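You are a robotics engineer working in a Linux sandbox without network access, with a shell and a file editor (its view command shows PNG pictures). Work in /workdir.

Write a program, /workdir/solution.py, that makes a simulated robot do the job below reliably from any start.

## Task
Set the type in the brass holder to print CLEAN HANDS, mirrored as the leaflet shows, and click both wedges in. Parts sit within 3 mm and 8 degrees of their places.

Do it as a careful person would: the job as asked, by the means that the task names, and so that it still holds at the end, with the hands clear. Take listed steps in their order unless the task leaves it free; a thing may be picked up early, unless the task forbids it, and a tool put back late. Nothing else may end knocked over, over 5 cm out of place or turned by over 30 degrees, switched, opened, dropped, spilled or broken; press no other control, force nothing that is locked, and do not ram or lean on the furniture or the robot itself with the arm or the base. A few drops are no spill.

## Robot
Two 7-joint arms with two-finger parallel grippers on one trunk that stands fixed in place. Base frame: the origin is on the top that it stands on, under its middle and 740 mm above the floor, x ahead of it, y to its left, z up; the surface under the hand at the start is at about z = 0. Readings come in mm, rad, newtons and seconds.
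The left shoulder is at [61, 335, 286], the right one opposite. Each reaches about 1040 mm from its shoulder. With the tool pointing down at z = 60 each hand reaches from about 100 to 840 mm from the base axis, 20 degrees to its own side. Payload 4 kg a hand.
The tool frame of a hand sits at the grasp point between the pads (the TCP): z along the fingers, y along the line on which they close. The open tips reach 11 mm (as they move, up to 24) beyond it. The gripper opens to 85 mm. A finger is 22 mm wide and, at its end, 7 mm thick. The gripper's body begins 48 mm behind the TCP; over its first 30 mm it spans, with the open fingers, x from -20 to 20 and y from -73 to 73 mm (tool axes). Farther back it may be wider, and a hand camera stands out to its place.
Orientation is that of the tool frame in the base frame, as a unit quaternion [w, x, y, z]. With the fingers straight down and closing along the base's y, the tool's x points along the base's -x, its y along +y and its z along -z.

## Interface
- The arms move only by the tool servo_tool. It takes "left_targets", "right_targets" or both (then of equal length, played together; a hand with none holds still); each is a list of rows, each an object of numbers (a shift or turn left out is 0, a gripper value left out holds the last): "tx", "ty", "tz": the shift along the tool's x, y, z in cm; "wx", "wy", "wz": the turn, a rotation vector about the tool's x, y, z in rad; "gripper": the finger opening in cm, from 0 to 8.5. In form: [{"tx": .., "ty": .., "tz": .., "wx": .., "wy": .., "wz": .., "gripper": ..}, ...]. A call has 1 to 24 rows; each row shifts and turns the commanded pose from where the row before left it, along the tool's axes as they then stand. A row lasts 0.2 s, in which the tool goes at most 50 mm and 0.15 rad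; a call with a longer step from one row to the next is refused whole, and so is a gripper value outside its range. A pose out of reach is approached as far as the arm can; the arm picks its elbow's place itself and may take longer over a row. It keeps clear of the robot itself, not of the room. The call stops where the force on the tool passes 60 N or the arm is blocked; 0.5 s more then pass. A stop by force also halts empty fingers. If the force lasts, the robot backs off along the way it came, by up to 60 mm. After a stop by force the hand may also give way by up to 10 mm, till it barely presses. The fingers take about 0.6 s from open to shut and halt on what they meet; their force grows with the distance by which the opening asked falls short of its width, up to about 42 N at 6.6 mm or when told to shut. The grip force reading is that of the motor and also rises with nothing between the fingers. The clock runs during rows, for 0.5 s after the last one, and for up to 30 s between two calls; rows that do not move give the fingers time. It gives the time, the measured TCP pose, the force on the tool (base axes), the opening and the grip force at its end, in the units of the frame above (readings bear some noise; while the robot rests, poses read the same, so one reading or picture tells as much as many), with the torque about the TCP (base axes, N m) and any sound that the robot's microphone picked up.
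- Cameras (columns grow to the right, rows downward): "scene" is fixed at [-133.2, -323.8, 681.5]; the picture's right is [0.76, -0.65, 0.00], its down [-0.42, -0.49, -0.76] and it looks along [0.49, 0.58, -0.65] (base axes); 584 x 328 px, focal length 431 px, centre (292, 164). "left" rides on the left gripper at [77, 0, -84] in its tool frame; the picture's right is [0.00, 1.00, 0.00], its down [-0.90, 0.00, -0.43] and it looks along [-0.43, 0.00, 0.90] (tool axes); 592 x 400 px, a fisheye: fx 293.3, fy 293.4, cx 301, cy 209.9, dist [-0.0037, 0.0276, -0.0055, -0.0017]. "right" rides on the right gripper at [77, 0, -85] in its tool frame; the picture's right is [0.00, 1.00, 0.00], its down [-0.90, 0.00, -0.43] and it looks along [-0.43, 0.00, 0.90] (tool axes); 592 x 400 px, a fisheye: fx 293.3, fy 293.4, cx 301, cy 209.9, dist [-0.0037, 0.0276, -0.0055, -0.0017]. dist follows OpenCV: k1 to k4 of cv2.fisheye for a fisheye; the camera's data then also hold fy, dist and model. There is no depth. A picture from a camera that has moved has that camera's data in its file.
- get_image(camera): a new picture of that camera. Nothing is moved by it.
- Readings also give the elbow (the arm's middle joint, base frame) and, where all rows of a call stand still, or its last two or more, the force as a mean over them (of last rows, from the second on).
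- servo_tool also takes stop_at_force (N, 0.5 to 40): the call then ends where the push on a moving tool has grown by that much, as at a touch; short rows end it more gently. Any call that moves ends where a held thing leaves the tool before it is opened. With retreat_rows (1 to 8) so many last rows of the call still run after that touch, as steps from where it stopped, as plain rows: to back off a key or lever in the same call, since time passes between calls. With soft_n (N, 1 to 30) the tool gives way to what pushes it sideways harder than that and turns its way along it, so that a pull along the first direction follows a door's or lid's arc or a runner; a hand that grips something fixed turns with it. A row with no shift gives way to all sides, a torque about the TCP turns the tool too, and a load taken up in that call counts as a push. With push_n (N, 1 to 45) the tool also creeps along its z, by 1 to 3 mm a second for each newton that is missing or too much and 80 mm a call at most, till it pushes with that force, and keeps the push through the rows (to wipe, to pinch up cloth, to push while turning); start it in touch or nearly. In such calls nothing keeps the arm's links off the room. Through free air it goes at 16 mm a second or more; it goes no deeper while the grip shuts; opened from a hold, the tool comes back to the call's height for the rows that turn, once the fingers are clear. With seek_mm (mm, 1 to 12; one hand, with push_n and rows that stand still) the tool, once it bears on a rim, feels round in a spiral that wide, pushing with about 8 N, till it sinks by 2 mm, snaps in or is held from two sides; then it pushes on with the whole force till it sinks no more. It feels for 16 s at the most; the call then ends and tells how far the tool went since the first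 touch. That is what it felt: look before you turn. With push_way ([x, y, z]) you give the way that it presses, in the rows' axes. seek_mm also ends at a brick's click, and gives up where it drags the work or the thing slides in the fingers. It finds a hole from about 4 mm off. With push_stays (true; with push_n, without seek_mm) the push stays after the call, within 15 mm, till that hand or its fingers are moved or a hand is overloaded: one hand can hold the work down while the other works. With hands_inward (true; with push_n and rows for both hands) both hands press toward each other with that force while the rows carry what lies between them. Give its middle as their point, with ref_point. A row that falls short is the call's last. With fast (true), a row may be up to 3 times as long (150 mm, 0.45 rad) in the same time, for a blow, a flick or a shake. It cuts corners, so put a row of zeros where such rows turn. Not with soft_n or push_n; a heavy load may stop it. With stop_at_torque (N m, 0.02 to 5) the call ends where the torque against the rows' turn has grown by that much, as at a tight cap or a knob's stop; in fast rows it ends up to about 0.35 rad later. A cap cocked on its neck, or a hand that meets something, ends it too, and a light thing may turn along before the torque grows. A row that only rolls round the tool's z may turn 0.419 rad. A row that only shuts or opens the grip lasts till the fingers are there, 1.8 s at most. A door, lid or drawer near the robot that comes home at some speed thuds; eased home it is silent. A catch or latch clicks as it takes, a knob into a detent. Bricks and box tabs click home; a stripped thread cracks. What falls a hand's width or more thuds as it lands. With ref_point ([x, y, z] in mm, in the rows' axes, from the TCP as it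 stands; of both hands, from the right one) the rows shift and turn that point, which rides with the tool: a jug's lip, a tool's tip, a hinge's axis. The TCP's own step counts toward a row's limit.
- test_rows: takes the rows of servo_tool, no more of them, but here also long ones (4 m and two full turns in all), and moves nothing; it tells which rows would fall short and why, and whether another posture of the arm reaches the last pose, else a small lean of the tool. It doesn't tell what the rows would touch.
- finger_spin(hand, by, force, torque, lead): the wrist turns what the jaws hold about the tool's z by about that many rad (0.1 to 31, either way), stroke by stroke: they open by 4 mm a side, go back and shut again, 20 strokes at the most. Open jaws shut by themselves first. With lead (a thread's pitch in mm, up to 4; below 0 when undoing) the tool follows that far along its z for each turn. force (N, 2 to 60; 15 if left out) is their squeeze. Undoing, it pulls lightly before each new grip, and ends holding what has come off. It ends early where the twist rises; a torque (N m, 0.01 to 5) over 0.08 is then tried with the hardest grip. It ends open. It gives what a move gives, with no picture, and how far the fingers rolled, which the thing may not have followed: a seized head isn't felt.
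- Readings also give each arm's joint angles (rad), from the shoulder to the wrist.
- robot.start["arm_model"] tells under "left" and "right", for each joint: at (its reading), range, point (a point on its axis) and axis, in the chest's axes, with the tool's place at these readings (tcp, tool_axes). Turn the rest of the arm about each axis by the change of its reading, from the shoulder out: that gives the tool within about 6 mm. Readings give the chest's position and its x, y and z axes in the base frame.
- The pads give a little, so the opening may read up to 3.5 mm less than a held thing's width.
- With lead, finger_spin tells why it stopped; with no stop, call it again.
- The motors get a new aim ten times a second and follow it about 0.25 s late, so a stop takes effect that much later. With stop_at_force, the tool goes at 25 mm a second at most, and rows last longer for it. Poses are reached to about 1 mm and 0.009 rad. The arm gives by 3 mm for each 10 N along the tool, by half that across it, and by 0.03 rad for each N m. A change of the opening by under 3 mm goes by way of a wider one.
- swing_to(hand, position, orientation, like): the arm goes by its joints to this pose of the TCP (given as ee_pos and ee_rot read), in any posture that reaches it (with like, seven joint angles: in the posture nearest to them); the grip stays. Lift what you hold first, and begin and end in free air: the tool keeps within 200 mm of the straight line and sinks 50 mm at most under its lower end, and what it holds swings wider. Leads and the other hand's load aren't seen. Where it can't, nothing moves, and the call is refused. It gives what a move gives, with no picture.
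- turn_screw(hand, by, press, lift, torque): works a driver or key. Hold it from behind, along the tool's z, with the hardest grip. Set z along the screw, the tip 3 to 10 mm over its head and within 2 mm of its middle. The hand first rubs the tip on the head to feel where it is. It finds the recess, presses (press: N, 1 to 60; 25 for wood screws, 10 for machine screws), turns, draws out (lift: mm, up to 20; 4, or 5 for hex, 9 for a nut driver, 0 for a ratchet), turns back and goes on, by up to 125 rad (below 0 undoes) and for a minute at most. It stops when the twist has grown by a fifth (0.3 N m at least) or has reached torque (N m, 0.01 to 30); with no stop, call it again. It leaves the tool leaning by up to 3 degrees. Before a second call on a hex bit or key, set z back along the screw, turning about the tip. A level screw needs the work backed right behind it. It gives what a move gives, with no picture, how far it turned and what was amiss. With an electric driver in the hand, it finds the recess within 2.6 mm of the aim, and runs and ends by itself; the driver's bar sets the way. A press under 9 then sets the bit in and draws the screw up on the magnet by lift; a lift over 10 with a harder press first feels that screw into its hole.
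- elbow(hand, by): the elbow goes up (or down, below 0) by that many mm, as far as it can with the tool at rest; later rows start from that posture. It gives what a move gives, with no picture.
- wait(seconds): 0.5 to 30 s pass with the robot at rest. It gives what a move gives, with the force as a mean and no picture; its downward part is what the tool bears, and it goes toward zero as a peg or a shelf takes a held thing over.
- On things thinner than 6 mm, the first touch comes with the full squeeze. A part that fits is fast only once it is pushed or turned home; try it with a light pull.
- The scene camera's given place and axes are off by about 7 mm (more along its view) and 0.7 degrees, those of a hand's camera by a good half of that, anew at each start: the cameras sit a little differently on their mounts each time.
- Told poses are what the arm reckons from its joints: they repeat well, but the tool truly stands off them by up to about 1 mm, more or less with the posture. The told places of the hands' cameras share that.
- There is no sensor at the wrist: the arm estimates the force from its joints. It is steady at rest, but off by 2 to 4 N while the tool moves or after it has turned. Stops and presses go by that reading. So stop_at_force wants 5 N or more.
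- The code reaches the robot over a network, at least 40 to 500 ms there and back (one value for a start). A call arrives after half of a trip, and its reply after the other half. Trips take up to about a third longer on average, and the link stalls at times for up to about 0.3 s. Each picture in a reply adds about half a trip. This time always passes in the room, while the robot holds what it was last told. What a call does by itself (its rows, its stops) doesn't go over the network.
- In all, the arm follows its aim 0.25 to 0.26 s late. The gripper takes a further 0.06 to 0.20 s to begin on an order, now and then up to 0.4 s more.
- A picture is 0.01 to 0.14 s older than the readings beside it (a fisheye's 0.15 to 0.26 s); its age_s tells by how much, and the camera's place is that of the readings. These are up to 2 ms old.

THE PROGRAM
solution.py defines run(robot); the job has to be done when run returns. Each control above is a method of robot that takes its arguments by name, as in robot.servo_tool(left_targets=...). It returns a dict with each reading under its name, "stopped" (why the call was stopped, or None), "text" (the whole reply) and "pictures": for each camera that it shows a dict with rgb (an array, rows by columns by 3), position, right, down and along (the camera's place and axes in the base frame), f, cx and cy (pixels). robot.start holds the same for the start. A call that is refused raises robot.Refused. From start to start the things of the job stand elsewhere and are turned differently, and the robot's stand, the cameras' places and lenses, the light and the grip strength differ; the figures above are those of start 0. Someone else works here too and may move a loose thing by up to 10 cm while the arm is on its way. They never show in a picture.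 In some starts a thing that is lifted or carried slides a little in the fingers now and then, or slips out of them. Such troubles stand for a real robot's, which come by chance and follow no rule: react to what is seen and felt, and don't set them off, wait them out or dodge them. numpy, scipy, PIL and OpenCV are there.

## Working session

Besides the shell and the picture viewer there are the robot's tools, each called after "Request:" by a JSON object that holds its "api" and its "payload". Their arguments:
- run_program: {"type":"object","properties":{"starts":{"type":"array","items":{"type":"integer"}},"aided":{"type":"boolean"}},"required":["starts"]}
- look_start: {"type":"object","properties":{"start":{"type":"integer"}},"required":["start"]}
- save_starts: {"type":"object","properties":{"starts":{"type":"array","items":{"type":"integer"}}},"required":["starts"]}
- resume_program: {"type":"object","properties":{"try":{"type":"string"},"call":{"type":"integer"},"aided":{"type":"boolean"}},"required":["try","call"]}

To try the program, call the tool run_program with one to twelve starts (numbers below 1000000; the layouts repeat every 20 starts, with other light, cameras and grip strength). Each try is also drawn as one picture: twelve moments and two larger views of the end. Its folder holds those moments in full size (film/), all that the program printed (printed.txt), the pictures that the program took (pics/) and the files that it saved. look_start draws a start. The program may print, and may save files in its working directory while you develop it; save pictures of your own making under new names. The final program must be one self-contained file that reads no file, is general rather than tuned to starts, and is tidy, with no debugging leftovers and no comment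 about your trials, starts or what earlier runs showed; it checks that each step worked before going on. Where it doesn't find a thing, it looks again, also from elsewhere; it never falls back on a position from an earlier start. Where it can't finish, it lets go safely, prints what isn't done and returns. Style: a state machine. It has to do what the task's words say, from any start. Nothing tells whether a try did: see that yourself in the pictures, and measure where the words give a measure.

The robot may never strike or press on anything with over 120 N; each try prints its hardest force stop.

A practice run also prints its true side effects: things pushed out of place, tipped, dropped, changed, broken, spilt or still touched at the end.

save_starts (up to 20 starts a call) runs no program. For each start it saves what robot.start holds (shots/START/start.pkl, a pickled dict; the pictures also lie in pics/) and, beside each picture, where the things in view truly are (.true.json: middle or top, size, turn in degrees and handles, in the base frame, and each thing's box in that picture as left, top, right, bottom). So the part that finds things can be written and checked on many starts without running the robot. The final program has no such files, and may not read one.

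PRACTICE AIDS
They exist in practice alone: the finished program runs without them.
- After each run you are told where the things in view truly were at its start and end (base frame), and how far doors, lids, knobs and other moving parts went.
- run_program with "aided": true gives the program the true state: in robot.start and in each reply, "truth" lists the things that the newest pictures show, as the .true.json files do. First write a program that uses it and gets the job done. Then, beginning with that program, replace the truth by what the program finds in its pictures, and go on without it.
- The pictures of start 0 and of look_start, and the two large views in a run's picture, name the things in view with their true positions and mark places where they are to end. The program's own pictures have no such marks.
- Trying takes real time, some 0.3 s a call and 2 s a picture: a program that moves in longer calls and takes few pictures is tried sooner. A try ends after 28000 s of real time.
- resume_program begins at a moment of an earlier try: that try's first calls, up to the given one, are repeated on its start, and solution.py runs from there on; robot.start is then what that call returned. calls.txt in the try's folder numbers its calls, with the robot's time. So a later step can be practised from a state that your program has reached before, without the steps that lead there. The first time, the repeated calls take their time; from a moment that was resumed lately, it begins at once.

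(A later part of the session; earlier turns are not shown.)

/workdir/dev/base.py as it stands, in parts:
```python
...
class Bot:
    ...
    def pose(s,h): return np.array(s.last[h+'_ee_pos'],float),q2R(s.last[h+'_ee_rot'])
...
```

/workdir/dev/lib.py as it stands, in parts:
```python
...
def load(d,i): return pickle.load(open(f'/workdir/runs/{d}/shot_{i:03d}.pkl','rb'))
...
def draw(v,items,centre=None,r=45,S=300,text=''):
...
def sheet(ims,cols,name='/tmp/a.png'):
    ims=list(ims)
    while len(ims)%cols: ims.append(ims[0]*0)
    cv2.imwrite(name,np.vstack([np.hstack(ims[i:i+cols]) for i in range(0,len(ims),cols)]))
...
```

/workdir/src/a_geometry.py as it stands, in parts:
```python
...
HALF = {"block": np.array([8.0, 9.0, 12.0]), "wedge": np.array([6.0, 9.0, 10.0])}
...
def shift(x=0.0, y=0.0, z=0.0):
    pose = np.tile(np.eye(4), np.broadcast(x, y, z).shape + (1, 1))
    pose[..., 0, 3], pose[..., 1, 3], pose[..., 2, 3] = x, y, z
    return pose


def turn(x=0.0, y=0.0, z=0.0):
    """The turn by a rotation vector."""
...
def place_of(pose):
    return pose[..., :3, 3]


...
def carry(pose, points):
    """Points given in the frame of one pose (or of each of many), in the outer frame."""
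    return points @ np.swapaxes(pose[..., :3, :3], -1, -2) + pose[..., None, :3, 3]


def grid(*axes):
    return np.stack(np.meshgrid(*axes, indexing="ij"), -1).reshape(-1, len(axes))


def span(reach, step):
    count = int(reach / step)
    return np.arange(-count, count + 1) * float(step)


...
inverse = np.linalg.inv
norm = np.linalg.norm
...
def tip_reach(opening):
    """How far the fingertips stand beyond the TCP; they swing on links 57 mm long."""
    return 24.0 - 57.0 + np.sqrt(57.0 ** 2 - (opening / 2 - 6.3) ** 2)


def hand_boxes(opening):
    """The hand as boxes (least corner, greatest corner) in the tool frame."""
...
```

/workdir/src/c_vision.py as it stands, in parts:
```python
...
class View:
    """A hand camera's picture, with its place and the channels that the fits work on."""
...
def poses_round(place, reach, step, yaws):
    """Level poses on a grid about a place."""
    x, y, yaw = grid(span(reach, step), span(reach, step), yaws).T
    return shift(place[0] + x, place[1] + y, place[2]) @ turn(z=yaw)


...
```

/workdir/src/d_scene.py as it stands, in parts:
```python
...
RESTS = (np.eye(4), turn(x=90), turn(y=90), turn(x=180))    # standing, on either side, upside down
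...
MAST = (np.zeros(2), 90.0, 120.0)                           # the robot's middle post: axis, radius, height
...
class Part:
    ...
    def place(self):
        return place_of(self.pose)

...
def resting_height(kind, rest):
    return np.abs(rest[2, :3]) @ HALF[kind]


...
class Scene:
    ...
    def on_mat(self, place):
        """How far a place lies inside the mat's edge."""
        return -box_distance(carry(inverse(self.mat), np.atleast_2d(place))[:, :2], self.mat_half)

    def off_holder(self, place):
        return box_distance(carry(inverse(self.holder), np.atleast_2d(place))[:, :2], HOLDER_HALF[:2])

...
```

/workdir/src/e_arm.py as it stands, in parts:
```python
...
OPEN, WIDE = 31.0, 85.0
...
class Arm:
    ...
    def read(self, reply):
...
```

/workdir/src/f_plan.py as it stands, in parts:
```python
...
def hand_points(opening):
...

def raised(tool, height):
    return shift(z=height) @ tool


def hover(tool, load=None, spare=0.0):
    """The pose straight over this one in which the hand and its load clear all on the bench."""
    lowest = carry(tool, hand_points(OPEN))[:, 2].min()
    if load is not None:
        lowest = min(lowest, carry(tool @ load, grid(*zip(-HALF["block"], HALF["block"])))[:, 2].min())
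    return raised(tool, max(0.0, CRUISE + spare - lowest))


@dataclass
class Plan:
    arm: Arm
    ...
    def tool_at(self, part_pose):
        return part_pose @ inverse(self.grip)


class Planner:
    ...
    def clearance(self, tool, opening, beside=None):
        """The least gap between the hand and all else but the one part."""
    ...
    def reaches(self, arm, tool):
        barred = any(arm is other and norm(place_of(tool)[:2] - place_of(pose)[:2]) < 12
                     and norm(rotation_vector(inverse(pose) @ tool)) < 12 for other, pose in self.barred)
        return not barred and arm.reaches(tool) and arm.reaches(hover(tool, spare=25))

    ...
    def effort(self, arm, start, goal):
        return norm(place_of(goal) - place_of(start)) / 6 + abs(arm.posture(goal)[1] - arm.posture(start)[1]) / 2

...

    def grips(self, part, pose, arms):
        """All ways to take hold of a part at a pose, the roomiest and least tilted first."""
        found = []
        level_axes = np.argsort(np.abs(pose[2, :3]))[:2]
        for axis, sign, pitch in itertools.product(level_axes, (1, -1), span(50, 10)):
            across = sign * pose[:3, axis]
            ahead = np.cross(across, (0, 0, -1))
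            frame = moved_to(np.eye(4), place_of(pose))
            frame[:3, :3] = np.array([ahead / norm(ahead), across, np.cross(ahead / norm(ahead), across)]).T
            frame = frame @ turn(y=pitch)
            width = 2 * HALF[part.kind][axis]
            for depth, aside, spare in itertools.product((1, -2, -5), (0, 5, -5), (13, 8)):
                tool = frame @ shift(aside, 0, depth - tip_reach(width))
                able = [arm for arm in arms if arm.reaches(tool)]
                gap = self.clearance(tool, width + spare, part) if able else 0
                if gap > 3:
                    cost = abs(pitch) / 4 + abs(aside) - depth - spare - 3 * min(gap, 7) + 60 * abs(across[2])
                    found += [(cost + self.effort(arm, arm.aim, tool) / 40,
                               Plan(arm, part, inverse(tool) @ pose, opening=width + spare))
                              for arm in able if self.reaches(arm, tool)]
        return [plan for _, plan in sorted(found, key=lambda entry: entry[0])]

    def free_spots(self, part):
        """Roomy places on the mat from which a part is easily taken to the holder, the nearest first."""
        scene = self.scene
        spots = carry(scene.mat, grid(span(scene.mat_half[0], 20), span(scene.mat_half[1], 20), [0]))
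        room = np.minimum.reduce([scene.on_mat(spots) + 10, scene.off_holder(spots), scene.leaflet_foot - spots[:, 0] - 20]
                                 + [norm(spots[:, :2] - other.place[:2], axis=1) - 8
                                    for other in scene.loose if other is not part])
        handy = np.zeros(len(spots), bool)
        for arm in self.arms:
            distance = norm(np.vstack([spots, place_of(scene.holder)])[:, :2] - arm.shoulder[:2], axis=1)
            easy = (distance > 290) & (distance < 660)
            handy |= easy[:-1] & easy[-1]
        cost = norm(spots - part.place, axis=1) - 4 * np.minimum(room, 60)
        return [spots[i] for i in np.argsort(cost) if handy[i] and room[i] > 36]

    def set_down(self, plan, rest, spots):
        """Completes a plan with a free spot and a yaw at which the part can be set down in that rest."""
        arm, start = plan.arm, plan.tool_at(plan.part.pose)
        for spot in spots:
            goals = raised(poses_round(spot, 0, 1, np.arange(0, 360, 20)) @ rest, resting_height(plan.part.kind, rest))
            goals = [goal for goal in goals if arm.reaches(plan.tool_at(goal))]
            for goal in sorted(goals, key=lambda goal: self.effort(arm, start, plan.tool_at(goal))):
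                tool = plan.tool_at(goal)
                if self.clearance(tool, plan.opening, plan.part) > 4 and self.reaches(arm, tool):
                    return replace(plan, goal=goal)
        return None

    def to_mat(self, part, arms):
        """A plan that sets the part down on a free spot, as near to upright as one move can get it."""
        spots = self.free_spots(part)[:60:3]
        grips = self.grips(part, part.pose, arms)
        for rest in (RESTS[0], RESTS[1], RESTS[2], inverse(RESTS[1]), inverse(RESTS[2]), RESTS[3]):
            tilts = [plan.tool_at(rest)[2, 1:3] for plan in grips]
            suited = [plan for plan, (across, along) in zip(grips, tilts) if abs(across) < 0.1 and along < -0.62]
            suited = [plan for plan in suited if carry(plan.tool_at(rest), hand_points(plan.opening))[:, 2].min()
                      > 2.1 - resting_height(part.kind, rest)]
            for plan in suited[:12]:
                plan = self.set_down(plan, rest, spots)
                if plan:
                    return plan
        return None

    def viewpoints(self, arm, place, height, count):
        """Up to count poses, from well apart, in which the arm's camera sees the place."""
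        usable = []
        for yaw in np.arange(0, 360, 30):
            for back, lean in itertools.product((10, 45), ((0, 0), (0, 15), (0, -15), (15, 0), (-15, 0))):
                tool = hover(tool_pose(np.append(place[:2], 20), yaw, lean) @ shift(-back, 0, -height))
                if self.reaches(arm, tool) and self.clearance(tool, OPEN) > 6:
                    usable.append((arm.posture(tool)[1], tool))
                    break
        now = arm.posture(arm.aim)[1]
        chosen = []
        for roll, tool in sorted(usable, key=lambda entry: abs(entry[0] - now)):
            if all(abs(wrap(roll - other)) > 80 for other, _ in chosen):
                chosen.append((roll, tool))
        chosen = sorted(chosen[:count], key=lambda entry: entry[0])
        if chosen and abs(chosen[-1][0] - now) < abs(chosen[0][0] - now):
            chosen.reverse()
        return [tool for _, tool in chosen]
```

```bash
        self.part, self.plan = found, self.planner.to_mat(found, [self.arm]) or self.planner.to_mat(found, self.arms)
        if not self.plan:
            raise Setback("no grip")
        self.use(self.plan.arm)
        return self.grasp

    def grasp(self):
        arm, plan = self.arm, self.plan
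        tool = plan.tool_at(plan.part.pose)
        over = hover(tool)
        if norm(rotation_vector(inverse(arm.aim) @ over)) > 10 or norm((over - arm.aim)[:2, 3]) > 10:
            self.travel(over, opening=plan.opening)
        arm.move(raised(tool, 16), opening=plan.opening, stride=12)
        arm.move(arm.corrected(tool), stride=4, stop_at_force=8)
        arm.grip(0)
        width = 2 * np.abs(plan.grip[1, :3]) @ HALF[plan.part.kind]
        if not width - 3.5 < arm.opening < width + 1.5:
            raise Setback("the fingers did not get the part")
        plan.grip = moved_to(plan.grip, place_of(inverse(arm.tool) @ plan.part.pose) * (1, 0, 1))
        self.scene.loose.remove(self.part)
        self.holding = True
        arm.move(hover(arm.aim, plan.grip), stride=15)
        return self.bring if plan.goal is None else self.set_down

    def set_down(self):
        """Sets the held part down on the mat."""
        arm, plan = self.arm, self.plan
        tool = plan.tool_at(plan.goal)
        self.travel(hover(tool, plan.grip))
        arm.move(raised(tool, 5), stride=12)
        arm.follow([arm.corrected(raised(tool, -1.5))], stride=1.2, stop_at_force=5)
        self.let_go(plan.opening)
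        self.scene.loose.append(Part(plan.part.kind, plan.goal, plan.part.name, failures=self.part.failures))
        return self.choose

    def let_go(self, opening):
        self.arm.grip(opening)
        self.holding = False
        self.arm.move(hover(self.arm.aim), stride=10)

    def bring(self):
        """Carries the part over its place, and measures both the holder and the part in the fingers."""
        plan = self.plan
        view = self.look_from(hover(plan.tool_at(self.slot), plan.grip))
        if not self.scene.track_holder([view]):
            raise Setback("the holder has moved")
        plan.grip, match = measure_held(view, plan.part, plan.grip)
        return self.insert

    def insert(self):
        arm, plan, seat = self.arm, self.plan, self.seat
        lead = 0.0 if seat.kind == "wedge" else 1.5

        def tool(along, up):
            return plan.tool_at(self.slot @ shift(along, 0, up))

        arm.move(tool(lead, 26), tool(lead, SLOT_DEPTH + 3), stride=6, stop_at_force=8)
        arm.move(arm.corrected(tool(lead, 3)), stride=1.5, stop_at_force=6)
        if seat.kind == "wedge":
            return self.lock
        arm.move(arm.corrected(tool(-0.2, 0.3)), stride=1.5)
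        self.let_go(26)
        return self.verify

    def lock(self):
        arm, plan = self.arm, self.plan
        arm.follow([arm.corrected(plan.tool_at(raised(self.slot, -1)))], stride=1)
        for push in (8, 16, 26):
            arm.servo([{"tz": 0.0}] * 5, push_n=push)
        arm.aim = arm.tool
        self.let_go(26)
        return self.verify

    def verify(self):
        arm, seat, scene = self.arm, self.seat, self.scene
        view = self.look_from(raised(arm.aim @ shift(-25), 8))
        scene.track_holder([view])
        part = Part(seat.kind, self.slot, seat.name)
        ok = scene.remeasure(part, view)
        part.pose = inverse(scene.holder) @ part.pose
        print(seat.name, ok, part.name, round(part.match, 2), np.round(part.place - place_of(seat.pose), 1))
        scene.seated.append(part)
        return self.choose

    def finish(self):
        self.travel(self.arm.home)


def run(robot):
    Job(robot).run()
E
python3 - <<'E'
s=open('src/a_geometry.py').read()
s=s.replace("import itertools\nfrom dataclasses import dataclass, field","import functools\nimport itertools\nfrom dataclasses import dataclass, replace")
open('src/a_geometry.py','w').write(s)
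s=open('src/c_vision.py').read()
s=s.replace('''        self.tool = tool
        self.told''','''        self.tool, self.opening = tool, opening
        self.told''').replace('''        self.eye = self.told @ correction
        self.focal''','''        self.focal''').replace('''        self.clear = self._clear_of_hand(rgb.shape[:2], opening)
        self.red = blur(rgb[..., 0], 0.6)
''','''        self.red = blur(rgb[..., 0], 0.6)
        self.bright = blur(rgb[..., 1], 1.0) > 24
        self.correct(correction)
''')
a=s.index('    def _clear_of_hand'); b=s.index('    def _split_colours')
s=s[:a]+'''    def correct(self, correction):
        """Sets the camera's offset on its mount, and with it which pixels the hand leaves clear."""
        self.eye = self.told @ correction
        rows, columns = np.indices(self.red.shape)
        clear = (np.hypot(columns - self.centre[0], rows - self.centre[1]) < 315).astype(np.uint8)
        for low, high in hand_boxes(self.opening)[:11]:
            corners = self.project(carry(self.tool, grid(*zip(low, high))))
            cv2.fillConvexPoly(clear, cv2.convexHull(corners.astype(np.int32)), 0)
        self.clear = cv2.erode(clear, np.ones((5, 5)), borderValue=0).astype(np.float32)
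        self.lit = self.clear * self.bright

'''+s[b:]
s=s.replace("        lit = (self.clear > 0) & (logs[..., 1] > np.log(30))\n","        lit = self.lit > 0\n").replace("        self.lit = lit.astype(np.float32)\n","")
open('src/c_vision.py','w').write(s)
s=open('src/d_scene.py').read()
s=s.replace('''class Scene:''','''def measure_held(view, part, grip):
    """The held part's pose in the tool frame, where it may have slid, and how well it shows."""
    score = part_score([view], part.kind, part.name, masked=False)
    pose = view.tool @ grip
    pose, match = refine(score, pose, [1.2, 0.5, 1.0, 0.5, 3, 1], view.tool, stiffness=4e-3)
    return inverse(view.tool) @ pose, match


class Scene:''')
s=s.replace('''    def identify(''','''    def remeasure(self, part, view):
        """Measures a standing part afresh in a close view; False if it doesn't stand there."""
        poses = poses_round(part.place, 4.5, 1.5, heading(part.pose[:3, 0]) + np.arange(0, 360, 7.5))
        if part.kind == "block":
            found = read_block([view], poses)
        else:
            pose = poses[likeness([view], "wedge", poses, 2.0).argmax()]
            pose, match = refine(part_score([view], "wedge", None), pose, 0.7 * LEVEL)
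            found = Part("wedge", pose, "wedge", match)
        if found.match < 0.72 or likeness([view], part.kind, found.pose[None])[0] < 0.5:
            return False
        part.pose, part.name, part.match, part.closely_seen = found.pose, found.name, found.match, True
        return True

    def identify(''')
s=s.replace("upright.match > 0.68 and","upright.match > 0.62 and").replace("if match > 0.5 else None","if match > (0.52 if colour == \"wood\" else 0.42) else None")
open('src/d_scene.py','w').write(s)
E
cat > dev/hook.py <<'E'


import pickle as _pk, time as _tm
np.set_printoptions(suppress=True,linewidth=200)
_n=[0]; _truth=[None]; _job=[None]
def _show(T): return np.round(np.r_[place_of(T),rotation_vector(T)],1)
def _name(t):
    n=t['name'].split()
    return 'heart' if n[0]=='heart' else 'wedge' if n[1]=='wedge' else 'holder' if 'holder' in n else 'mat' if 'mat' in n else n[1].upper()
def _look(self):
    rep=self.robot.get_image(camera=self.side); pic=rep['pictures'][self.side]; _truth[0]=rep.get('truth'); j=_job[0]
    _pk.dump(dict(pic=pic,tool=self.tool,opening=self.opening,corr=self.correction,cam=self.side,truth=rep.get('truth'),tag=j._state,holder=j.scene.holder,mat=(j.scene.mat,j.scene.mat_half),
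      loose=[(p.kind,p.pose,p.name) for p in j.scene.loose],seated=[(p.kind,p.pose,p.name) for p in j.scene.seated],
      plan=j.plan and (j.plan.part.kind,j.plan.part.name,j.plan.grip,j.plan.part.pose),holding=j.holding),open(f'v_{_n[0]:03d}.pkl','wb'))
    print('    pic',_n[0],self.side,j._state); _n[0]+=1
    return View(pic,self.tool,self.opening,self.correction)
Arm.look=_look
_read=Arm.read
def _rd(self,reply):
    r=_read(self,reply); self._t=reply['time']
    extra=[l for l in reply['text'].split('\n') if l.strip() and not l.startswith(('left_','right_','time','chest','truth','left joints','right joints'))]
    if extra and reply['time']>0: print('    !!',self.side,reply['time'],' | '.join(extra)[:330])
    return r
Arm.read=_rd
_follow=Arm.follow
def _fl(self,poses,**k):
    r=_follow(self,poses,**k); g=poses[-1]
    print('    mv',self.side[0],round(self._t,1),place_of(g).round(1),'e',(place_of(self.tool)-place_of(g)).round(1),rotation_vector(self.tool@inverse(g)).round(1),'F',self.force.round(),'w',self.opening,*(('j',self.joints.round().astype(int),np.round(self.posture(self.tool))) if len(poses)>2 else ()))
    return r
Arm.follow=_fl
_can=Arm.can_follow
def _cf(self,poses):
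    r=_can(self,poses)
    if not r:
        kept = poses[::-1][::-(-len(poses) // 24)][::-1]
        print('    TEST',self.side,_show(self.aim),_show(poses[-1]),self.joints.round(),self.robot.test_rows(**{self.side + "_targets": rows_between(self.aim, kept, 4000.0)})['text'][:600])
    return r
Arm.can_follow=_cf
_mh=measure_held
def measure_held(view,part,grip):
    r=_mh(view,part,grip); d=r[0]@inverse(grip)
    print('    held d',(place_of(r[0])-place_of(grip)).round(2),rotation_vector(d).round(1),'match',round(r[1],2),'holder',_show(_job[0].scene.holder)); _near(place_of(view.tool@r[0]))
    return r
def _near(p):
    if _truth[0]:
        t=min(_truth[0],key=lambda t:norm(p-t['centre'])); print('      truth',_name(t),t['centre'],t['yaw'],t['tilt'],'est-true',(p-t['centre']).round(1))
def _wrap(nm):
    f=getattr(Job,nm)
    def g(self,*a):
        _job[0]=self; self._state=nm; p=self.part; t=_tm.process_time()
        print('STATE',nm,round(self.arm._t),len(self.scene.seated),p and (p.name,p.place.round().tolist()))
        r=f(self,*a); t=_tm.process_time()-t
        if t>3: print('    cpu',round(t,1))
        if nm in('survey','search'):
            print('    mat',_show(self.scene.mat),self.scene.mat_half.round(),'holder',_show(self.scene.holder),[_show(a.correction) for a in self.arms])
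            print('    loose',[(p.name,p.place.round().astype(int).tolist(),round(p.match,2)) for p in self.scene.loose])
        if nm in('approach','examine') and self.part: print('    part',self.part.name,_show(self.part.pose),round(self.part.match,2)); _near(self.part.place)
        return r
    g.__name__=nm; setattr(Job,nm,g)
for _s in ('begin survey choose approach examine grasp set_down bring insert lock verify finish search recover inspect give_up press put_aside find_holder').split():
    if hasattr(Job,_s): _wrap(_s)
E
cat > build.sh <<'E'
#!/bin/sh
cd /workdir; cat src/[a-g]_*.py > solution.py; [ "$1" = final ] || cat dev/hook.py >> solution.py; python3 -c "import solution" && wc -l solution.py
E
chmod +x build.sh; ./build.sh; cd dev; sed -i "s/\[a-d\]/[a-g]/" lib.py; cat > t8.py <<'E'
from lib import *
class R: start=pickle.load(open('/workdir/shots/0/start.pkl','rb'))
arms=[Arm(R,'left'),Arm(R,'right')]
for a in arms: print(a.shoulder,a.joints.round(),a.posture(a.tool),yaw_and_tilt(a.tool))
for i in (0,3,6,7,8,10,14,15,16,18):
    s=load('006_start0',i); h=s['cam']; a=arms[h=='right']; T=q2T(s[h+'_ee_pos'],s[h+'_ee_rot']); print(h,np.degrees(s[h+'_joint angles']).round(),np.round(a.posture(T)),yaw_and_tilt(T))
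T=tool_pose((300,100,100),-130,(20,-10)); print(yaw_and_tilt(T)); P=arms[0].sweep(T,tool_pose((300,500,100),-250,(0,30))); print([(place_of(p).round(),round(yaw_and_tilt(p)[0]),np.round(arms[0].posture(p))) for p in P])
print(len(hand_points(31.)))
C=pickle.load(open('/tmp/C.pkl','rb'))
for s in (0,10,14):
    d=f'006_start{s}'; ids=[0,1,2,3,4,5,10,11,12,13]
    S=Scene(); V=[view(d,i,C[s,load(d,i)['cam']]) for i in ids]; S.find_mat(V); S.find_holder(V); S.track_holder(best_views(V,place_of(S.holder))); S.orient_holder(best_views(V,place_of(S.holder))); S.scan(V)
    for a in arms: a.aim=a.home
    Pl=Planner(S,arms); ss=list(seats())
    for p in S.loose:
        t=time.time(); pl=Pl.to_slot(p,S.holder@ss[7].pose,arms)
        if pl: print(p.name,pl.arm.side,pl.opening,end='; '); continue
        pl=Pl.to_mat(p,arms); print('\n  stage',p.name,p.place.round(),time.time()-t)
        if pl: print('    ',pl.arm.side,pl.opening,show(pl.goal),yaw_and_tilt(pl.tool_at(p.pose)),yaw_and_tilt(pl.tool_at(pl.goal)),place_of(pl.grip))
    print()
E
python3 t8.py
```

```text
1320 solution.py
[ 60.1 330.  285.7] [  10.   19.   43.   98.  -14.   68. -143.] (np.float64(66.66255688937771), np.float64(-22.118946391525185)) (np.float64(3.4997739961686727e-28), array([0.11459152, 0.        ]))
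[  60.1 -330.   285.7] [ 44.  19.  -1.  78.   0.  83. 135.] (np.float64(82.625655539471), np.float64(-45.08129646863949)) (np.float64(0.11459152082900123), array([0.11459141, 0.00011459]))
left [   3.   21.    2.  114.   13.   46. -100.] [ 46. -78.] (np.float64(-89.75601550206193), array([9.89696958, 0.18332413]))
left [  15.   25.  -10.  108.   16.   54. -125.] [ 53. -60.] (np.float64(-89.59336026250882), array([9.81503468, 0.44047432]))
left [  32.   27.  -16.  123.   13.   31. -147.] [ 30. -47.] (np.float64(-89.83791869503706), array([-0.48669755,  0.32347162]))
left [ 17.  28. -40. 131.  35.  31. -85.] [  26. -132.] (np.float64(-179.5416362084918), array([-0.34514218,  0.34239205]))
left [-16.  41. -66. 132.  56.  45.  -1.] [  25. -240.] (np.float64(90.4049154844364), array([-0.24437667,  0.40405136]))
right [  2.  21.  -7. 114. -11.  45.  89.] [ 45. -88.] (np.float64(-89.9186717247793), array([9.89723967, 0.1692761 ]))
right [54. 39. -8. 97.  7. 45. 24.] [  45. -149.] (np.float64(-89.83791869503706), array([0.08069653, 0.24323585]))
right [ 77.  39.  17.  98. -15.  45. -53.] [  44. -246.] (np.float64(180.0), array([0., 0.]))
right [  85.   52.   40.   79.  -35.   62. -129.] [  55. -335.] (np.float64(90.08098342045852), array([-0.08092613, -0.0810406 ]))
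right [-22.  28. -12. 127. -60.  59. -31.] [  64. -208.] (np.float64(90.182761502176), array([55.0150149,  0.0034936]))
(np.float64(-130.0), array([ 20., -10.]))
[(array([300., 118., 100.]), -136, array([ 47., -60.])), (array([300., 136., 100.]), -142, array([ 45., -70.])), (array([300., 155., 100.]), -148, array([ 44., -80.])), (array([300., 173., 100.]), -154, array([ 42., -90.])), (array([300., 191., 100.]), -159, array([  41., -101.])), (array([300., 209., 100.]), -164, array([  40., -111.])), (array([300., 227., 100.]), -169, array([  40., -122.])), (array([300., 245., 100.]), -173, array([  40., -132.])), (array([300., 264., 100.]), -178, array([  40., -142.])), (array([300., 282., 100.]), 177, array([  40., -153.])), (array([300., 300., 100.]), 173, array([  41., -163.])), (array([300., 318., 100.]), 168, array([  42., -173.])), (array([300., 336., 100.]), 163, array([  44., -182.])), (array([300., 355., 100.]), 158, array([  45., -192.])), (array([300., 373., 100.]), 153, array([  47., -201.])), (array([300., 391., 100.]), 148, array([  49., -210.])), (array([300., 409., 100.]), 142, array([  51., -219.])), (array([300., 427., 100.]), 136, array([  53., -228.])), (array([300., 445., 100.]), 130, array([  56., -238.])), (array([300., 464., 100.]), 123, array([  58., -247.])), (array([300., 482., 100.]), 117, array([  61., -256.])), (array([300., 500., 100.]), 110, array([  64., -265.]))]
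1906
Y left 31.0; wedge right 31.0; S right 26.0; A left 31.0; wedge left 31.0; 
  stage C [228. 399.  18.] 0.44153523445129395
     right 29.0 [238.5 294.5  18.    0.    0.  -40. ] (np.float64(57.68275090189451), array([ 8.45100926, -5.34606794])) (np.float64(49.99999999999998), array([ 7.66044443, -6.4278761 ])) [ 0.         -0.         22.97464348]
N left 31.0; N right 31.0; E left 31.0; A left 31.0; H right 31.0; L left 31.0; D right 31.0; heart left 31.0; T left 31.0; 
  stage None [169.   6.   9.] 0.6972930431365967
     left 29.0 [238.5   14.5   15.    80.93 -46.72 -46.72] (np.float64(-169.8314984300488), array([0., 0.])) (np.float64(-149.99999999999997), array([0., 0.])) [ 0.          0.         22.97464348]

E left 31.0; Y right 31.0; wedge right 31.0; A left 31.0; D left 31.0; H right 31.0; L right 31.0; N right 31.0; heart left 31.0; C right 31.0; wedge left 31.0; heart left 31.0; T left 31.0; A left 31.0; 
  stage None [ 123. -213.    8.] 0.5847480297088623
     left 31.0 [ 187.5  -297.     14.    104.09   37.89 -104.09] (np.float64(-150.83472797389044), array([-0.,  0.])) (np.float64(-140.0), array([0., 0.])) [ 0.         -0.         25.93601672]

  stage None [120.  70.   8.] 0.5527191162109375
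     left 31.0 [ 187.5   103.     14.    116.4    20.53 -116.4 ] (np.float64(178.86281766106612), array([ 0.39692546, 19.99606087])) (np.float64(-160.00000000000003), array([-6.84040287, 18.79385242])) [ 0.         -0.         22.93601672]

A left 31.0; 
  stage Y [348. -96.  18.] 0.9129769802093506
     right 29.0 [ 307.5 -106.    18.     0.     0.   -80. ] (np.float64(4.07926888639106), array([0., 0.])) (np.float64(9.999999999999975), array([0., 0.])) [ 0.          0.         22.97464348]

  stage E [148.  27.  18.] 0.5593304634094238
     left 29.0 [167.5  34.   18.    0.    0.  -60. ] (np.float64(-154.0289672805934), array([-4.37916684,  8.99015561])) (np.float64(-149.99999999999997), array([-5.        ,  8.66025404])) [ 0.         -0.         22.97464348]
heart left 31.0; wedge left 31.0; A left 31.0; wedge right 31.0; N right 31.0; C left 31.0; H left 31.0; N left 31.0; D left 31.0; heart left 31.0; T left 31.0; 
  stage L [143. -74.  18.] 0.5928823947906494
     left 29.0 [187.5 -86.   18.    0.    0.   80. ] (np.float64(171.15182991022013), array([0., 0.])) (np.float64(170.0), array([0., 0.])) [ 0.          0.         22.97464348]

  stage None [ 123. -205.    9.] 0.4420933723449707
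     left 29.0 [ 187.5  -146.     15.     80.93  -46.72  -46.72] (np.float64(-151.8388267066606), array([0., 0.])) (np.float64(-149.99999999999997), array([0., 0.])) [-0.          0.         25.97464348]
```

```bash
cd /workdir; python3 - <<'E'
s=open('src/f_plan.py').read()
a=s.index('    def grips(self'); b=s.index('    def viewpoints')
s=s[:a]+'''    def free_spots(self, part):
        """Roomy places on the mat from which a part is easily taken to the holder, the nearest first."""
        scene = self.scene
        spots = carry(scene.mat, grid(span(scene.mat_half[0], 20), span(scene.mat_half[1], 20), [0]))
        gaps = [scene.on_mat(spots) + 10, scene.off_holder(spots), scene.leaflet_foot - spots[:, 0] - 20,
                norm(spots[:, :2] - MAST[0], axis=1) - 180]
        gaps += [norm(spots[:, :2] - other.place[:2], axis=1) - 8 for other in scene.loose if other is not part]
        room = np.min(gaps, 0)
        handy = np.zeros(len(spots), bool)
        for arm in self.arms:
            distance = norm(np.vstack([spots, place_of(scene.holder)])[:, :2] - arm.shoulder[:2], axis=1)
            easy = (distance > 290) & (distance < 660)
            handy |= easy[:-1] & easy[-1]
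        cost = norm(spots - part.place, axis=1) - 4 * np.minimum(room, 60)
        chosen = []
        for i in np.argsort(cost):
            if handy[i] and room[i] > 36 and all(norm(spots[i] - other) > 35 for other in chosen):
                chosen.append(spots[i])
        return chosen[:24]

    def takes(self, part, pose, holds, arms):
        """Plans for those of the holds in which an arm can take the part at that pose."""
        for grip, opening in holds:
            tool = pose @ inverse(grip)
            able = sorted((arm for arm in arms if arm.reaches(tool)), key=lambda arm: self.effort(arm, arm.aim, tool))
            if able and self.clearance(tool, opening, part) > 3.5:
                yield from (Plan(arm, part, grip, opening=opening) for arm in able if self.reaches(arm, tool))

    def with_goal(self, plan, rest, spots):
        """Completes a plan with a spot and yaw at which the part can be set down, and taken up again."""
        arm, part = plan.arm, plan.part
        start = plan.tool_at(part.pose)
        lying = abs(rest[2, 2]) < 0.5
        uprights = holds_for(part.kind, rest, RESTS[0])[:6] if lying else []
        for spot in spots:
            goals = raised(poses_round(spot, 0, 1, np.arange(0, 360, 20)) @ rest, resting_height(part.kind, rest))
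            goals = [goal for goal in goals if arm.reaches(plan.tool_at(goal))]
            for goal in sorted(goals, key=lambda goal: self.effort(arm, start, plan.tool_at(goal))):
                tool = plan.tool_at(goal)
                if lying and not any(self.takes(part, goal, uprights, [arm])):
                    continue
                if self.clearance(tool, plan.opening, part) > 4 and self.reaches(arm, tool):
                    return replace(plan, goal=goal)
        return None

    def to_mat(self, part, arms):
        """A plan that sets the part down on a free spot, as near to upright as one move can get it."""
        spots = self.free_spots(part)
        for rest in (RESTS[0], RESTS[1], RESTS[2], inverse(RESTS[1]), inverse(RESTS[2]), RESTS[3]):
            for plan in itertools.islice(self.takes(part, part.pose, holds_for(part.kind, part.pose, rest), arms), 6):
                plan = self.with_goal(plan, rest, spots)
                if plan:
                    return plan
        return None

'''+s[b:]
s=s.replace('''@dataclass
class Plan:''','''def holds_for(kind, pose, rest):
    """Ways (grip, opening) to hold a part now at this pose so that it can be set down in that rest, best first."""
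    holds = []
    for axis, sign, pitch in itertools.product(np.argsort(np.abs(pose[2, :3]))[:2], (1, -1), span(50, 10)):
        across = sign * pose[:3, axis]
        ahead = np.cross(across, (0, 0, -1)) / norm(across[:2])
        frame = pose.copy()
        frame[:3, :3] = np.array([ahead, across, np.cross(ahead, across)]).T
        frame = inverse(pose) @ frame @ turn(y=pitch)
        last_across, last_along = (rest @ frame)[2, 1:3]
        if abs(last_across) > 0.1 or last_along > -0.62:
            continue
        width = 2 * HALF[kind][axis]
        for depth, aside, spare in itertools.product((1, -2, -5), (0, 5, -5), (13, 8)):
            tool = frame @ shift(aside, 0, depth - tip_reach(width))
            if lowest_point(rest @ tool) > 2.2 - resting_height(kind, rest):
                cost = abs(pitch) / 10 + abs(aside) - depth / 2 - spare + 60 * abs(across[2]) - 4 * last_along
                holds.append((cost, inverse(tool), width + spare))
    return [hold[1:] for hold in sorted(holds, key=lambda hold: hold[0])]


@dataclass
class Plan:''')
s=s.replace('''def raised(tool''','''HAND_CORNERS = np.vstack([grid(*zip(low, high)) for low, high in hand_boxes(OPEN - 13)])


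def lowest_point(tool):
    return carry(tool, HAND_CORNERS)[:, 2].min()


def raised(tool''').replace("    lowest = carry(tool, hand_points(OPEN))[:, 2].min()\n","    lowest = lowest_point(tool)\n")
open('src/f_plan.py','w').write(s)
E
./build.sh; cd dev; sed -i 's/^        if pl: print(.    .,pl.arm.side.*/&\n        if pl and p.name is None:\n            p.pose=pl.goal; t=time.time(); pl=Pl.to_mat(p,arms); print("      then",time.time()-t,pl.arm.side,show(pl.goal),yaw_and_tilt(pl.tool_at(p.pose)),yaw_and_tilt(pl.tool_at(pl.goal)),place_of(pl.grip))/' t8.py; python3 t8.py | tail -n +16 | sed 's/np.float64//g; s/\([0-9]\.[0-9]\)[0-9]*/\1/g'
```

```text
1339 solution.py
Y left 31.0; wedge right 31.0; S right 26.0; A left 31.0; wedge left 31.0; 
  stage C [228. 399.  18.] 0.0
     right 29.0 [238.5 294.5  18.    0.    0.  -40. ] ((-122.3), array([ 8.4, -5.3])) ((-130.0), array([ 7.6, -6.4 ])) [-0.         -0.         22.9]
N left 31.0; N right 31.0; E left 31.0; A left 31.0; H right 31.0; L left 31.0; D right 31.0; heart left 31.0; T left 31.0; 
  stage None [169.   6.   9.] 0.1
     left 29.0 [238.5   14.5   15.    85.9 -31.3  -31.3 ] ((-169.8), array([0., 0.])) ((-130.0), array([0., 0.])) [-0.          0.         22.9]
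      then 0.0 left [238.5  14.5  18.    0.    0.  -80. ] ((-130.0), array([ 30.6, -25.7])) ((-170.0), array([-8.6, 49.2])) [ 0.          0.         25.9]

E left 31.0; Y right 31.0; wedge right 31.0; A left 31.0; D left 31.0; H right 31.0; L right 31.0; N right 31.0; heart left 31.0; C right 31.0; wedge left 31.0; heart left 31.0; T left 31.0; A left 31.0; 
  stage None [ 123. -213.    8.] 0.1
     left 37.0 [ 187.5  -157.     14.    116.4    20.5 -116.4 ] ((119.1), array([-0.,  0.])) ((109.9), array([-0.,  0.])) [ 0.          0.         22.7]
      then 0.0 left [ 187.5 -157.    18.    -0.    -0.  -160. ] ((-160.0), array([ 13.6, -37.5])) ((-160.0), array([-17.1,  46.9])) [ 0.         -0.         25.9]

  stage None [120.  70.   8.] 0.1
     left 31.0 [207.5  123.    14.   -46.7  80.9  46.7] ((178.8), array([0.1, 9.9])) ((59.9), array([ 8.6, -5.        ])) [-0.         -0.         22.9]
      then 0.0 left [347.5  83.   18.    0.    0.   60. ] ((-120.0), array([-34.6,  20.        ])) ((-120.0), array([ 43.3, -25.        ])) [ 0.          0.         25.9]

A left 31.0; 
  stage Y [348. -96.  18.] 0.0
     left 29.0 [ 307.5 -106.    18.    -0.    -0.  -100. ] ((-175.9), array([0., 0.])) ((170.0), array([0., 0.])) [ 0.          0.         22.9]

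  stage E [148.  27.  18.] 0.0
     left 29.0 [ 227.5 -106.    18.     0.     0.   -80. ] ((-154.0), array([-4.3,  8.9])) ((-170.0), array([-1.7,  9.8])) [-0.         -0.         22.9]
heart left 31.0; wedge left 31.0; A left 31.0; wedge right 31.0; N right 31.0; C left 31.0; H left 31.0; N left 31.0; D left 31.0; heart left 31.0; T left 31.0; 
  stage L [143. -74.  18.] 0.0
     left 29.0 [ 207.5 -126.    18.     0.     0.    80. ] ((171.1), array([0., 0.])) ((170.0), array([0., 0.])) [-0.          0.         22.9]

  stage None [ 123. -205.    9.] 0.1
     left 29.0 [ 187.5  -146.     15.     73.7  -61.8  -61.8] ((-151.8), array([0., 0.])) ((-170.0), array([0., 0.])) [ 0.          0.         22.9]
      then 0.0 left [ 187.5 -146.    18.    -0.    -0.  -100. ] ((-170.0), array([  6.9, -39.3])) ((170.0), array([ 8.6, 49.2])) [ 0.          0.         25.9]
```

```bash
cd /workdir; sed -i 's/cost = abs(pitch) \/ 10 + abs(aside) - depth \/ 2 - spare + 60 \* abs(across\[2\]) - 4 \* last_along/cost = abs(pitch) \/ 10 - 4 * last_along + abs(aside) - depth \/ 2 - spare\n                cost += 60 * abs(across[2]) + 15 * (axis == 2)/' src/f_plan.py; ./build.sh
```

```text
1340 solution.py
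```

Request:
{"api": "run_program", "payload": {"starts": [0], "aided": true}}

```text
start 0: the program ran to its end; ended at 111 s after 79 calls; force stops 0; side effects: type is still touched; picture: runs/007_start0/film.png
truly, at the start (base frame, mm): heart type block middle [499.0, -5.0, 18.0], turned -143.0 degrees; letter n type block middle [232.0, 100.0, 18.0], turned 33.0 degrees; letter a type block middle [392.0, 265.0, 18.0], turned -63.0 degrees; letter e type block middle [411.0, 376.0, 18.0], turned -57.0 degrees; letter l type block middle [368.0, 157.0, 18.0], turned -53.0 degrees; letter c type block middle [228.0, 399.0, 18.0], turned -32.0 degrees; letter s type block middle [234.0, 189.0, 18.0], turned -53.0 degrees; letter d type block middle [170.0, 182.0, 12.0], turned -170.0 degrees; letter n type block middle [419.0, -85.0, 18.0], turned 162.0 degrees; letter a type block middle [416.0, 57.0, 18.0], turned -128.0 degrees; letter h type block middle [173.0, 50.0, 12.0], turned -86.0 degrees; heart type block middle [170.0, 6.0, 9.0], turned 101.0 degrees; locking wedge middle [459.0, 197.0, 16.0], turned -132.0 degrees; locking wedge middle [255.0, -83.0, 16.0], turned 134.0 degrees; letter y type block middle [398.0, 4.0, 18.0], turned -87.0 degrees; letter t type block middle [341.0, 264.0, 18.0], turned -90.0 degrees
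truly, at the end (base frame, mm): heart type block middle [324.0, 178.0, 33.0], turned -90.0 degrees; letter n type block middle [232.0, 100.0, 18.0], turned 33.0 degrees; letter a type block middle [392.0, 265.0, 18.0], turned -63.0 degrees; letter e type block middle [411.0, 376.0, 18.0], turned -57.0 degrees; letter l type block middle [368.0, 157.0, 18.0], turned -53.0 degrees; letter c type block middle [228.0, 399.0, 18.0], turned -32.0 degrees; letter s type block middle [234.0, 189.0, 18.0], turned -53.0 degrees; letter d type block middle [170.0, 182.0, 12.0], turned -170.0 degrees; letter n type block middle [419.0, -85.0, 18.0], turned 162.0 degrees; letter a type block middle [416.0, 57.0, 18.0], turned -128.0 degrees; letter h type block middle [173.0, 50.0, 12.0], turned -86.0 degrees; heart type block middle [170.0, 6.0, 9.0], turned 101.0 degrees; locking wedge middle [459.0, 197.0, 16.0], turned -132.0 degrees; locking wedge middle [255.0, -83.0, 16.0], turned 134.0 degrees; brass type holder middle [304.0, 134.0, 14.0], turned -90.0 degrees; green work mat middle [359.0, 134.0, 3.0], turned -90.0 degrees
c 18 left survey
    mv l 82.5 [302.9 181.6  80. ] e [ 0.8 -0.4 -0.4] [-0.1  0.2 -0. ] F [-2. -0. -1.] w 85.0 j [-11  36 -58 133  52  39   3] [  24. -239.]
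    pic 19 left survey
    cpu 16.2
    mat [358.5 136.    6.    0.    0.   90. ] [399. 169.] holder [304.1 135.2  22.    0.    0.  -89.6] [array([-3.2,  2.6, -3.9, -0.1,  0.2, -0.1]), array([-3.7,  2.3, -5.1,  0. ,  0.4, -0.1])]
    loose [('A', [416, 58, 18], 0.83), ('N', [419, -84, 18], 0.87), ('E', [411, 378, 18], 0.78), ('Y', [398, 5, 18], 0.83), ('S', [234, 190, 18], 0.86), ('wedge', [254, -83, 16], 0.82), ('wedge', [459, 199, 16], 0.85), ('H', [172, 50, 12], 0.81), ('L', [368, 158, 18], 0.81), ('D', [170, 182, 12], 0.85), ('A', [392, 266, 18], 0.85), ('N', [232, 100, 18], 0.74), ('C', [227, 399, 18], 0.77), ('heart', [500, -4, 18], 0.82), ('T', [341, 264, 18], 0.82)]
STATE choose 82 0 None
STATE approach 82 0 ('heart', [500.0, -4.0, 18.0])
    mv l 96.8 [496.6  -6.5  76.9] e [ 0.8 -0.9 -0.7] [ 0.1  0.1 -0.2] F [-0. -0. -0.] w 30.8 j [  8  64 -64  80  58  72  66] [  53. -285.]
    pic 20 left approach
    part heart [ 499.9   -2.9   18.    -0.    -0.  -143.8] 0.91
      truth heart [499.0, -5.0, 18.0] -143.0 0 est-true [0.9 2.1 0. ]
STATE grasp 97 0 ('heart', [500.0, -3.0, 18.0])
    mv l 98.5 [496.3  -5.5  58.9] e [ 0.9  0.4 -0.3] [0.1 0.  0.1] F [-0.  0. -1.] w 30.8
    mv l 100.0 [495.4  -5.9  43.3] e [1.5 0.1 0. ] [0.2 0.1 0.1] F [ 0. -0.  2.] w 30.8
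    mv l 103.5 [495.4  -5.9  84.1] e [ 1.   0.3 -1.2] [0.2 0.1 0.2] F [ 1. -2.  1.] w 17.8
STATE bring 104 0 ('heart', [500.0, -3.0, 18.0])
    mv l 106.5 [323.9 178.3  84.1] e [ 0.3 -0.  -1.3] [ 0.1 -0.1  0.3] F [-0. -2.  0.] w 17.8 j [-12  37 -59 129  52  42   6] [  27. -239.]
    pic 21 left bring
    held d [-0.26  0.01  0.35] [-0.   1.5 -0.2] match 1.16 holder [304.3 135.1  22.4   0.    0.  -89.7]
      truth heart [324.0, 181.0, 58.0] -90.0 0 est-true [ 0.2  1.7 -0.6]
STATE insert 106 0 ('heart', [500.0, -3.0, 18.0])
    mv l 108.8 [324.1 175.7  62.7] e [ 0.4  0.6 -0.9] [-0.1 -0.1  0.1] F [-0.  2. -0.] w 17.8
    !! left 110.8 stopped in row 6 (left hand): the force on the tool changed by as much as was asked; the commanded pose now lies on the row's line, as far along as the tool got
    mv l 110.8 [323.7 175.2  53.6] e [0.8 0.  3.9] [-0.2 -0.1  0.1] F [-1. -1. -2.] w 17.8
Setback: stopped in row 6 (left hand): the force on the tool changed by as much as was asked; the commanded pose now lies on the row's line, as far along as the tool got
```

```bash
cd /workdir; grep -n "move l" runs/006_start0/printed.txt | sed -n 5,34p | cut -c1-170; grep TRUE runs/006_start0/printed.txt | head -2; cat >> dev/lib.py <<'E'
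def vload(d,i,corr=None):
    s=pickle.load(open(f'/workdir/runs/{d}/v_{i:03d}.pkl','rb')); v=View(s['pic'],s['tool'],s['opening'],s['corr'] if corr is None else corr); v.rgb=s['pic']['rgb']; v.s=s; v.truth=s['truth']; return v
def vscene(v):
    S=Scene(); s=v.s; S.mat,S.mat_half=s['mat']; S.holder=s['holder']; S.loose=[Part(*a) for a in s['loose']]; S.seated=[Part(*a) for a in s['seated']]; return S
E
cat > dev/vm.py <<'E'
from lib import *
d=sys.argv[1]; ims=[]
for i in map(int,sys.argv[2].split(',')):
    v=vload(d,i); s=v.s; it=[]
    if len(sys.argv)>5:
        it=[(k,T) for k,T,n in s['loose']]+[(k,s['holder']@T) for k,T,n in s['seated']]+([('holder',s['holder'])] if s['holder'] is not None else [])
        if s['holding']: it.append((s['plan'][0],v.tool@s['plan'][2]))
    ims.append(draw(v,it,S=int(592*float(sys.argv[4])),text=f"{i} {s['cam']} {s['tag']}"))
sheet(ims,int(sys.argv[3]))
E
cd dev; python3 vm.py 007_start0 20,21 2 1.5 o
```

```text
9:move l [322.1 177.1  50.7] err [0.4 0.  0.7] [ 0.1 -0.2  0.1] F [2.1, 0.0, 1.4] w 17.8 42.0 t 129.4  []
10:move l [327.1 177.1  50.7] err [0.3 0.2 9.5] [0. 0. 0.] F [0.3, 2.0, 1.4] w 17.8 41.8 t 132.8 stopped in row 3 (left hand): the force on the tool changed by as much as
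11:move l [321.1 177.1  50.7] err [ 0.7 -0.2  0.7] [ 0.  -0.3  0.1] F [3.0, 0.2, 0.6] w 17.8 41.6 t 136.2  []
12:move l [324.1 177.1  61.7] err [-0.6 -0.5 -0.3] [0. 0. 0.] F [-0.3, -1.1, -1.4] w 17.8 42.1 t 138.7  []
14:move l [324.1 177.1  51.7] err [-0.2 -0.7  8.2] [0. 0. 0.] F [0.5, 0.1, 1.4] w 17.8 41.5 t 140.3 stopped in row 2 (left hand): the force on the tool changed by as much
15:move l [323.9 178.9  59.9] err [-0.3  0.5  0.1] [0. 0. 0.] F [0.7, 1.6, 1.7] w 17.8 42.1 t 141.6  []
16:move l [323.9 178.9  53.9] err [-0.2  0.4  6.1] [-0.   0.  -0.1] F [0.0, -1.3, 0.6] w 17.8 41.9 t 143.2 stopped in row 4 (left hand): the force on the tool changed by 
19:move l [324.1 161.1  75.7] err [0.1 1.1 0.2] [ 0.2  0.  -0. ] F [-0.1, -1.8, 0.1] w 17.8 42.0 t 155.9  []
20:move l [324.1 161.1  51.7] err [0.  1.  6.5] [ 0.2  0.  -0. ] F [-1.5, -0.2, 0.4] w 17.8 41.6 t 158.3 stopped in row 5 (left hand): the force on the tool changed by as
21:move l [324.1 164.6  58.2] err [ 0.1 -1.7  0.2] [-0.2 -0.1 -0. ] F [-1.0, -2.9, 0.0] w 17.8 41.5 t 159.6  []
22:move l [324.1 164.6  52.2] err [ 0.4 -1.8  6. ] [-0.3 -0.2 -0. ] F [-0.1, -1.0, 1.0] w 17.8 41.8 t 161.2 stopped in row 4 (left hand): the force on the tool changed by
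25:move l [324.1 145.1  75.7] err [-0.4  1.1  1.1] [0.3 0.2 0.3] F [-0.2, 1.2, 3.4] w 17.8 41.9 t 178.6  []
26:move l [324.1 145.1  51.7] err [-0.5  0.7 24.3] [0.2 0.2 0.3] F [-1.8, -1.6, 0.9] w 17.8 41.7 t 180.3 stopped in row 2 (left hand): the force on the tool changed by as
27:move l [323.6 148.3  76. ] err [0.6 0.1 0.3] [ 0.1 -0.1 -0. ] F [-0.5, -0.4, -0.8] w 17.8 41.5 t 181.6  []
28:move l [323.6 148.3  70. ] err [ 0.5 -0.1  6. ] [0. 0. 0.] F [-0.1, -0.6, 1.8] w 17.8 42.4 t 183.4 stopped in row 5 (left hand): the force on the tool changed by as mu
31:move l [324.1 129.1  75.7] err [-0.1  0.2 -0.3] [ 0.2 -0.1 -0. ] F [-0.4, 0.5, 0.8] w 17.8 41.2 t 200.0  []
32:move l [324.1 129.1  51.7] err [ 0.4 -0.4 20.8] [ 0.2 -0.1 -0. ] F [0.4, -0.1, 2.0] w 17.8 41.6 t 201.8 stopped in row 3 (left hand): the force on the tool changed by 
33:move l [324.5 131.2  72.5] err [-0.2  1.   0.3] [-0.   0.  -0.1] F [1.1, -0.1, 0.4] w 17.8 42.4 t 203.1  []
34:move l [324.5 131.2  66.5] err [0.  0.7 6.1] [0. 0. 0.] F [-1.3, -0.1, 1.0] w 17.8 41.7 t 204.8 stopped in row 4 (left hand): the force on the tool changed by as much 
37:move l [324.1 113.1  75.7] err [ 0.3  0.3 -0.2] [-0.1  0.1  0.2] F [-0.7, 0.0, -0.5] w 17.8 41.9 t 219.9  []
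38:move l [324.1 113.1  51.7] err [ 0.6  0.2 20.3] [-0.1  0.1  0.2] F [-0.5, -0.1, 2.8] w 17.8 42.5 t 221.8 stopped in row 3 (left hand): the force on the tool changed by
39:move l [324.7 115.8  72. ] err [-0.5 -0.1  0.2] [0. 0. 0.] F [-0.3, 0.1, 1.2] w 17.8 41.9 t 223.1  []
40:move l [324.7 115.8  66. ] err [-0.3 -0.4  5.9] [0. 0. 0.] F [0.2, -0.1, 0.7] w 17.8 41.9 t 224.8 stopped in row 5 (left hand): the force on the tool changed by as muc
43:move l [324.1  97.1  75.7] err [-0.6  0.8 -1. ] [ 0.  -0.2 -0.2] F [0.3, 0.2, -0.6] w 17.8 41.9 t 243.3  []
44:move l [324.1  97.1  51.7] err [ 0.5  0.  19.3] [ 0.  -0.2 -0.2] F [-0.1, 0.3, 1.3] w 17.8 42.3 t 245.1 stopped in row 3 (left hand): the force on the tool changed by 
45:move l [324.6  99.6  71. ] err [-0.9  1.1  0.4] [0. 0. 0.] F [-0.3, -0.3, -0.1] w 17.8 41.5 t 246.4  []
46:move l [324.6  99.6  65. ] err [-0.4  0.4  6.2] [0. 0. 0.] F [-0.8, 0.1, 3.2] w 17.8 41.8 t 248.1 stopped in row 4 (left hand): the force on the tool changed by as muc
50:move l [324.1  81.2  75.2] err [-0.1  0.7  0.2] [-0.2  0.3  0.2] F [0.0, 1.2, 0.7] w 17.8 41.6 t 264.6  []
51:move l [324.1  81.2  51.2] err [-0.2  0.3 21.4] [-0.2  0.3  0.2] F [0.9, -1.8, 1.9] w 17.8 42.0 t 266.3 stopped in row 3 (left hand): the force on the tool changed by 
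52:move l [323.9  81.5  66.6] err [ 0.4 -0.1  5.9] [0. 0. 0.] F [-0.3, 0.2, 1.5] w 17.8 42.1 t 268.2 stopped in row 6 (left hand): the force on the tool changed by as muc
   TRUE [('a ', [324.0, 180.0, 36.0], -90.0, 1), ('yp', [302.0, 134.0, 14.0], -89.0, 0), ('or', [359.0, 134.0, 3.0], -90.0, 0)]
   TRUE [('n ', [320.0, 165.0, 27.0], 91.0, 54), ('a ', [322.0, 145.0, 24.0], -179.0, 90), ('e ', [323.0, 119.0, 24.0], -179.0, 90), ('a ', [319.0, 181.0, 27.0], -89.0, 48), ('y ', [324.0, 94.0, 24.0], -179.0, 90), ('yp', [302.0, 134.0, 14.0], -89.0, 0)]
```

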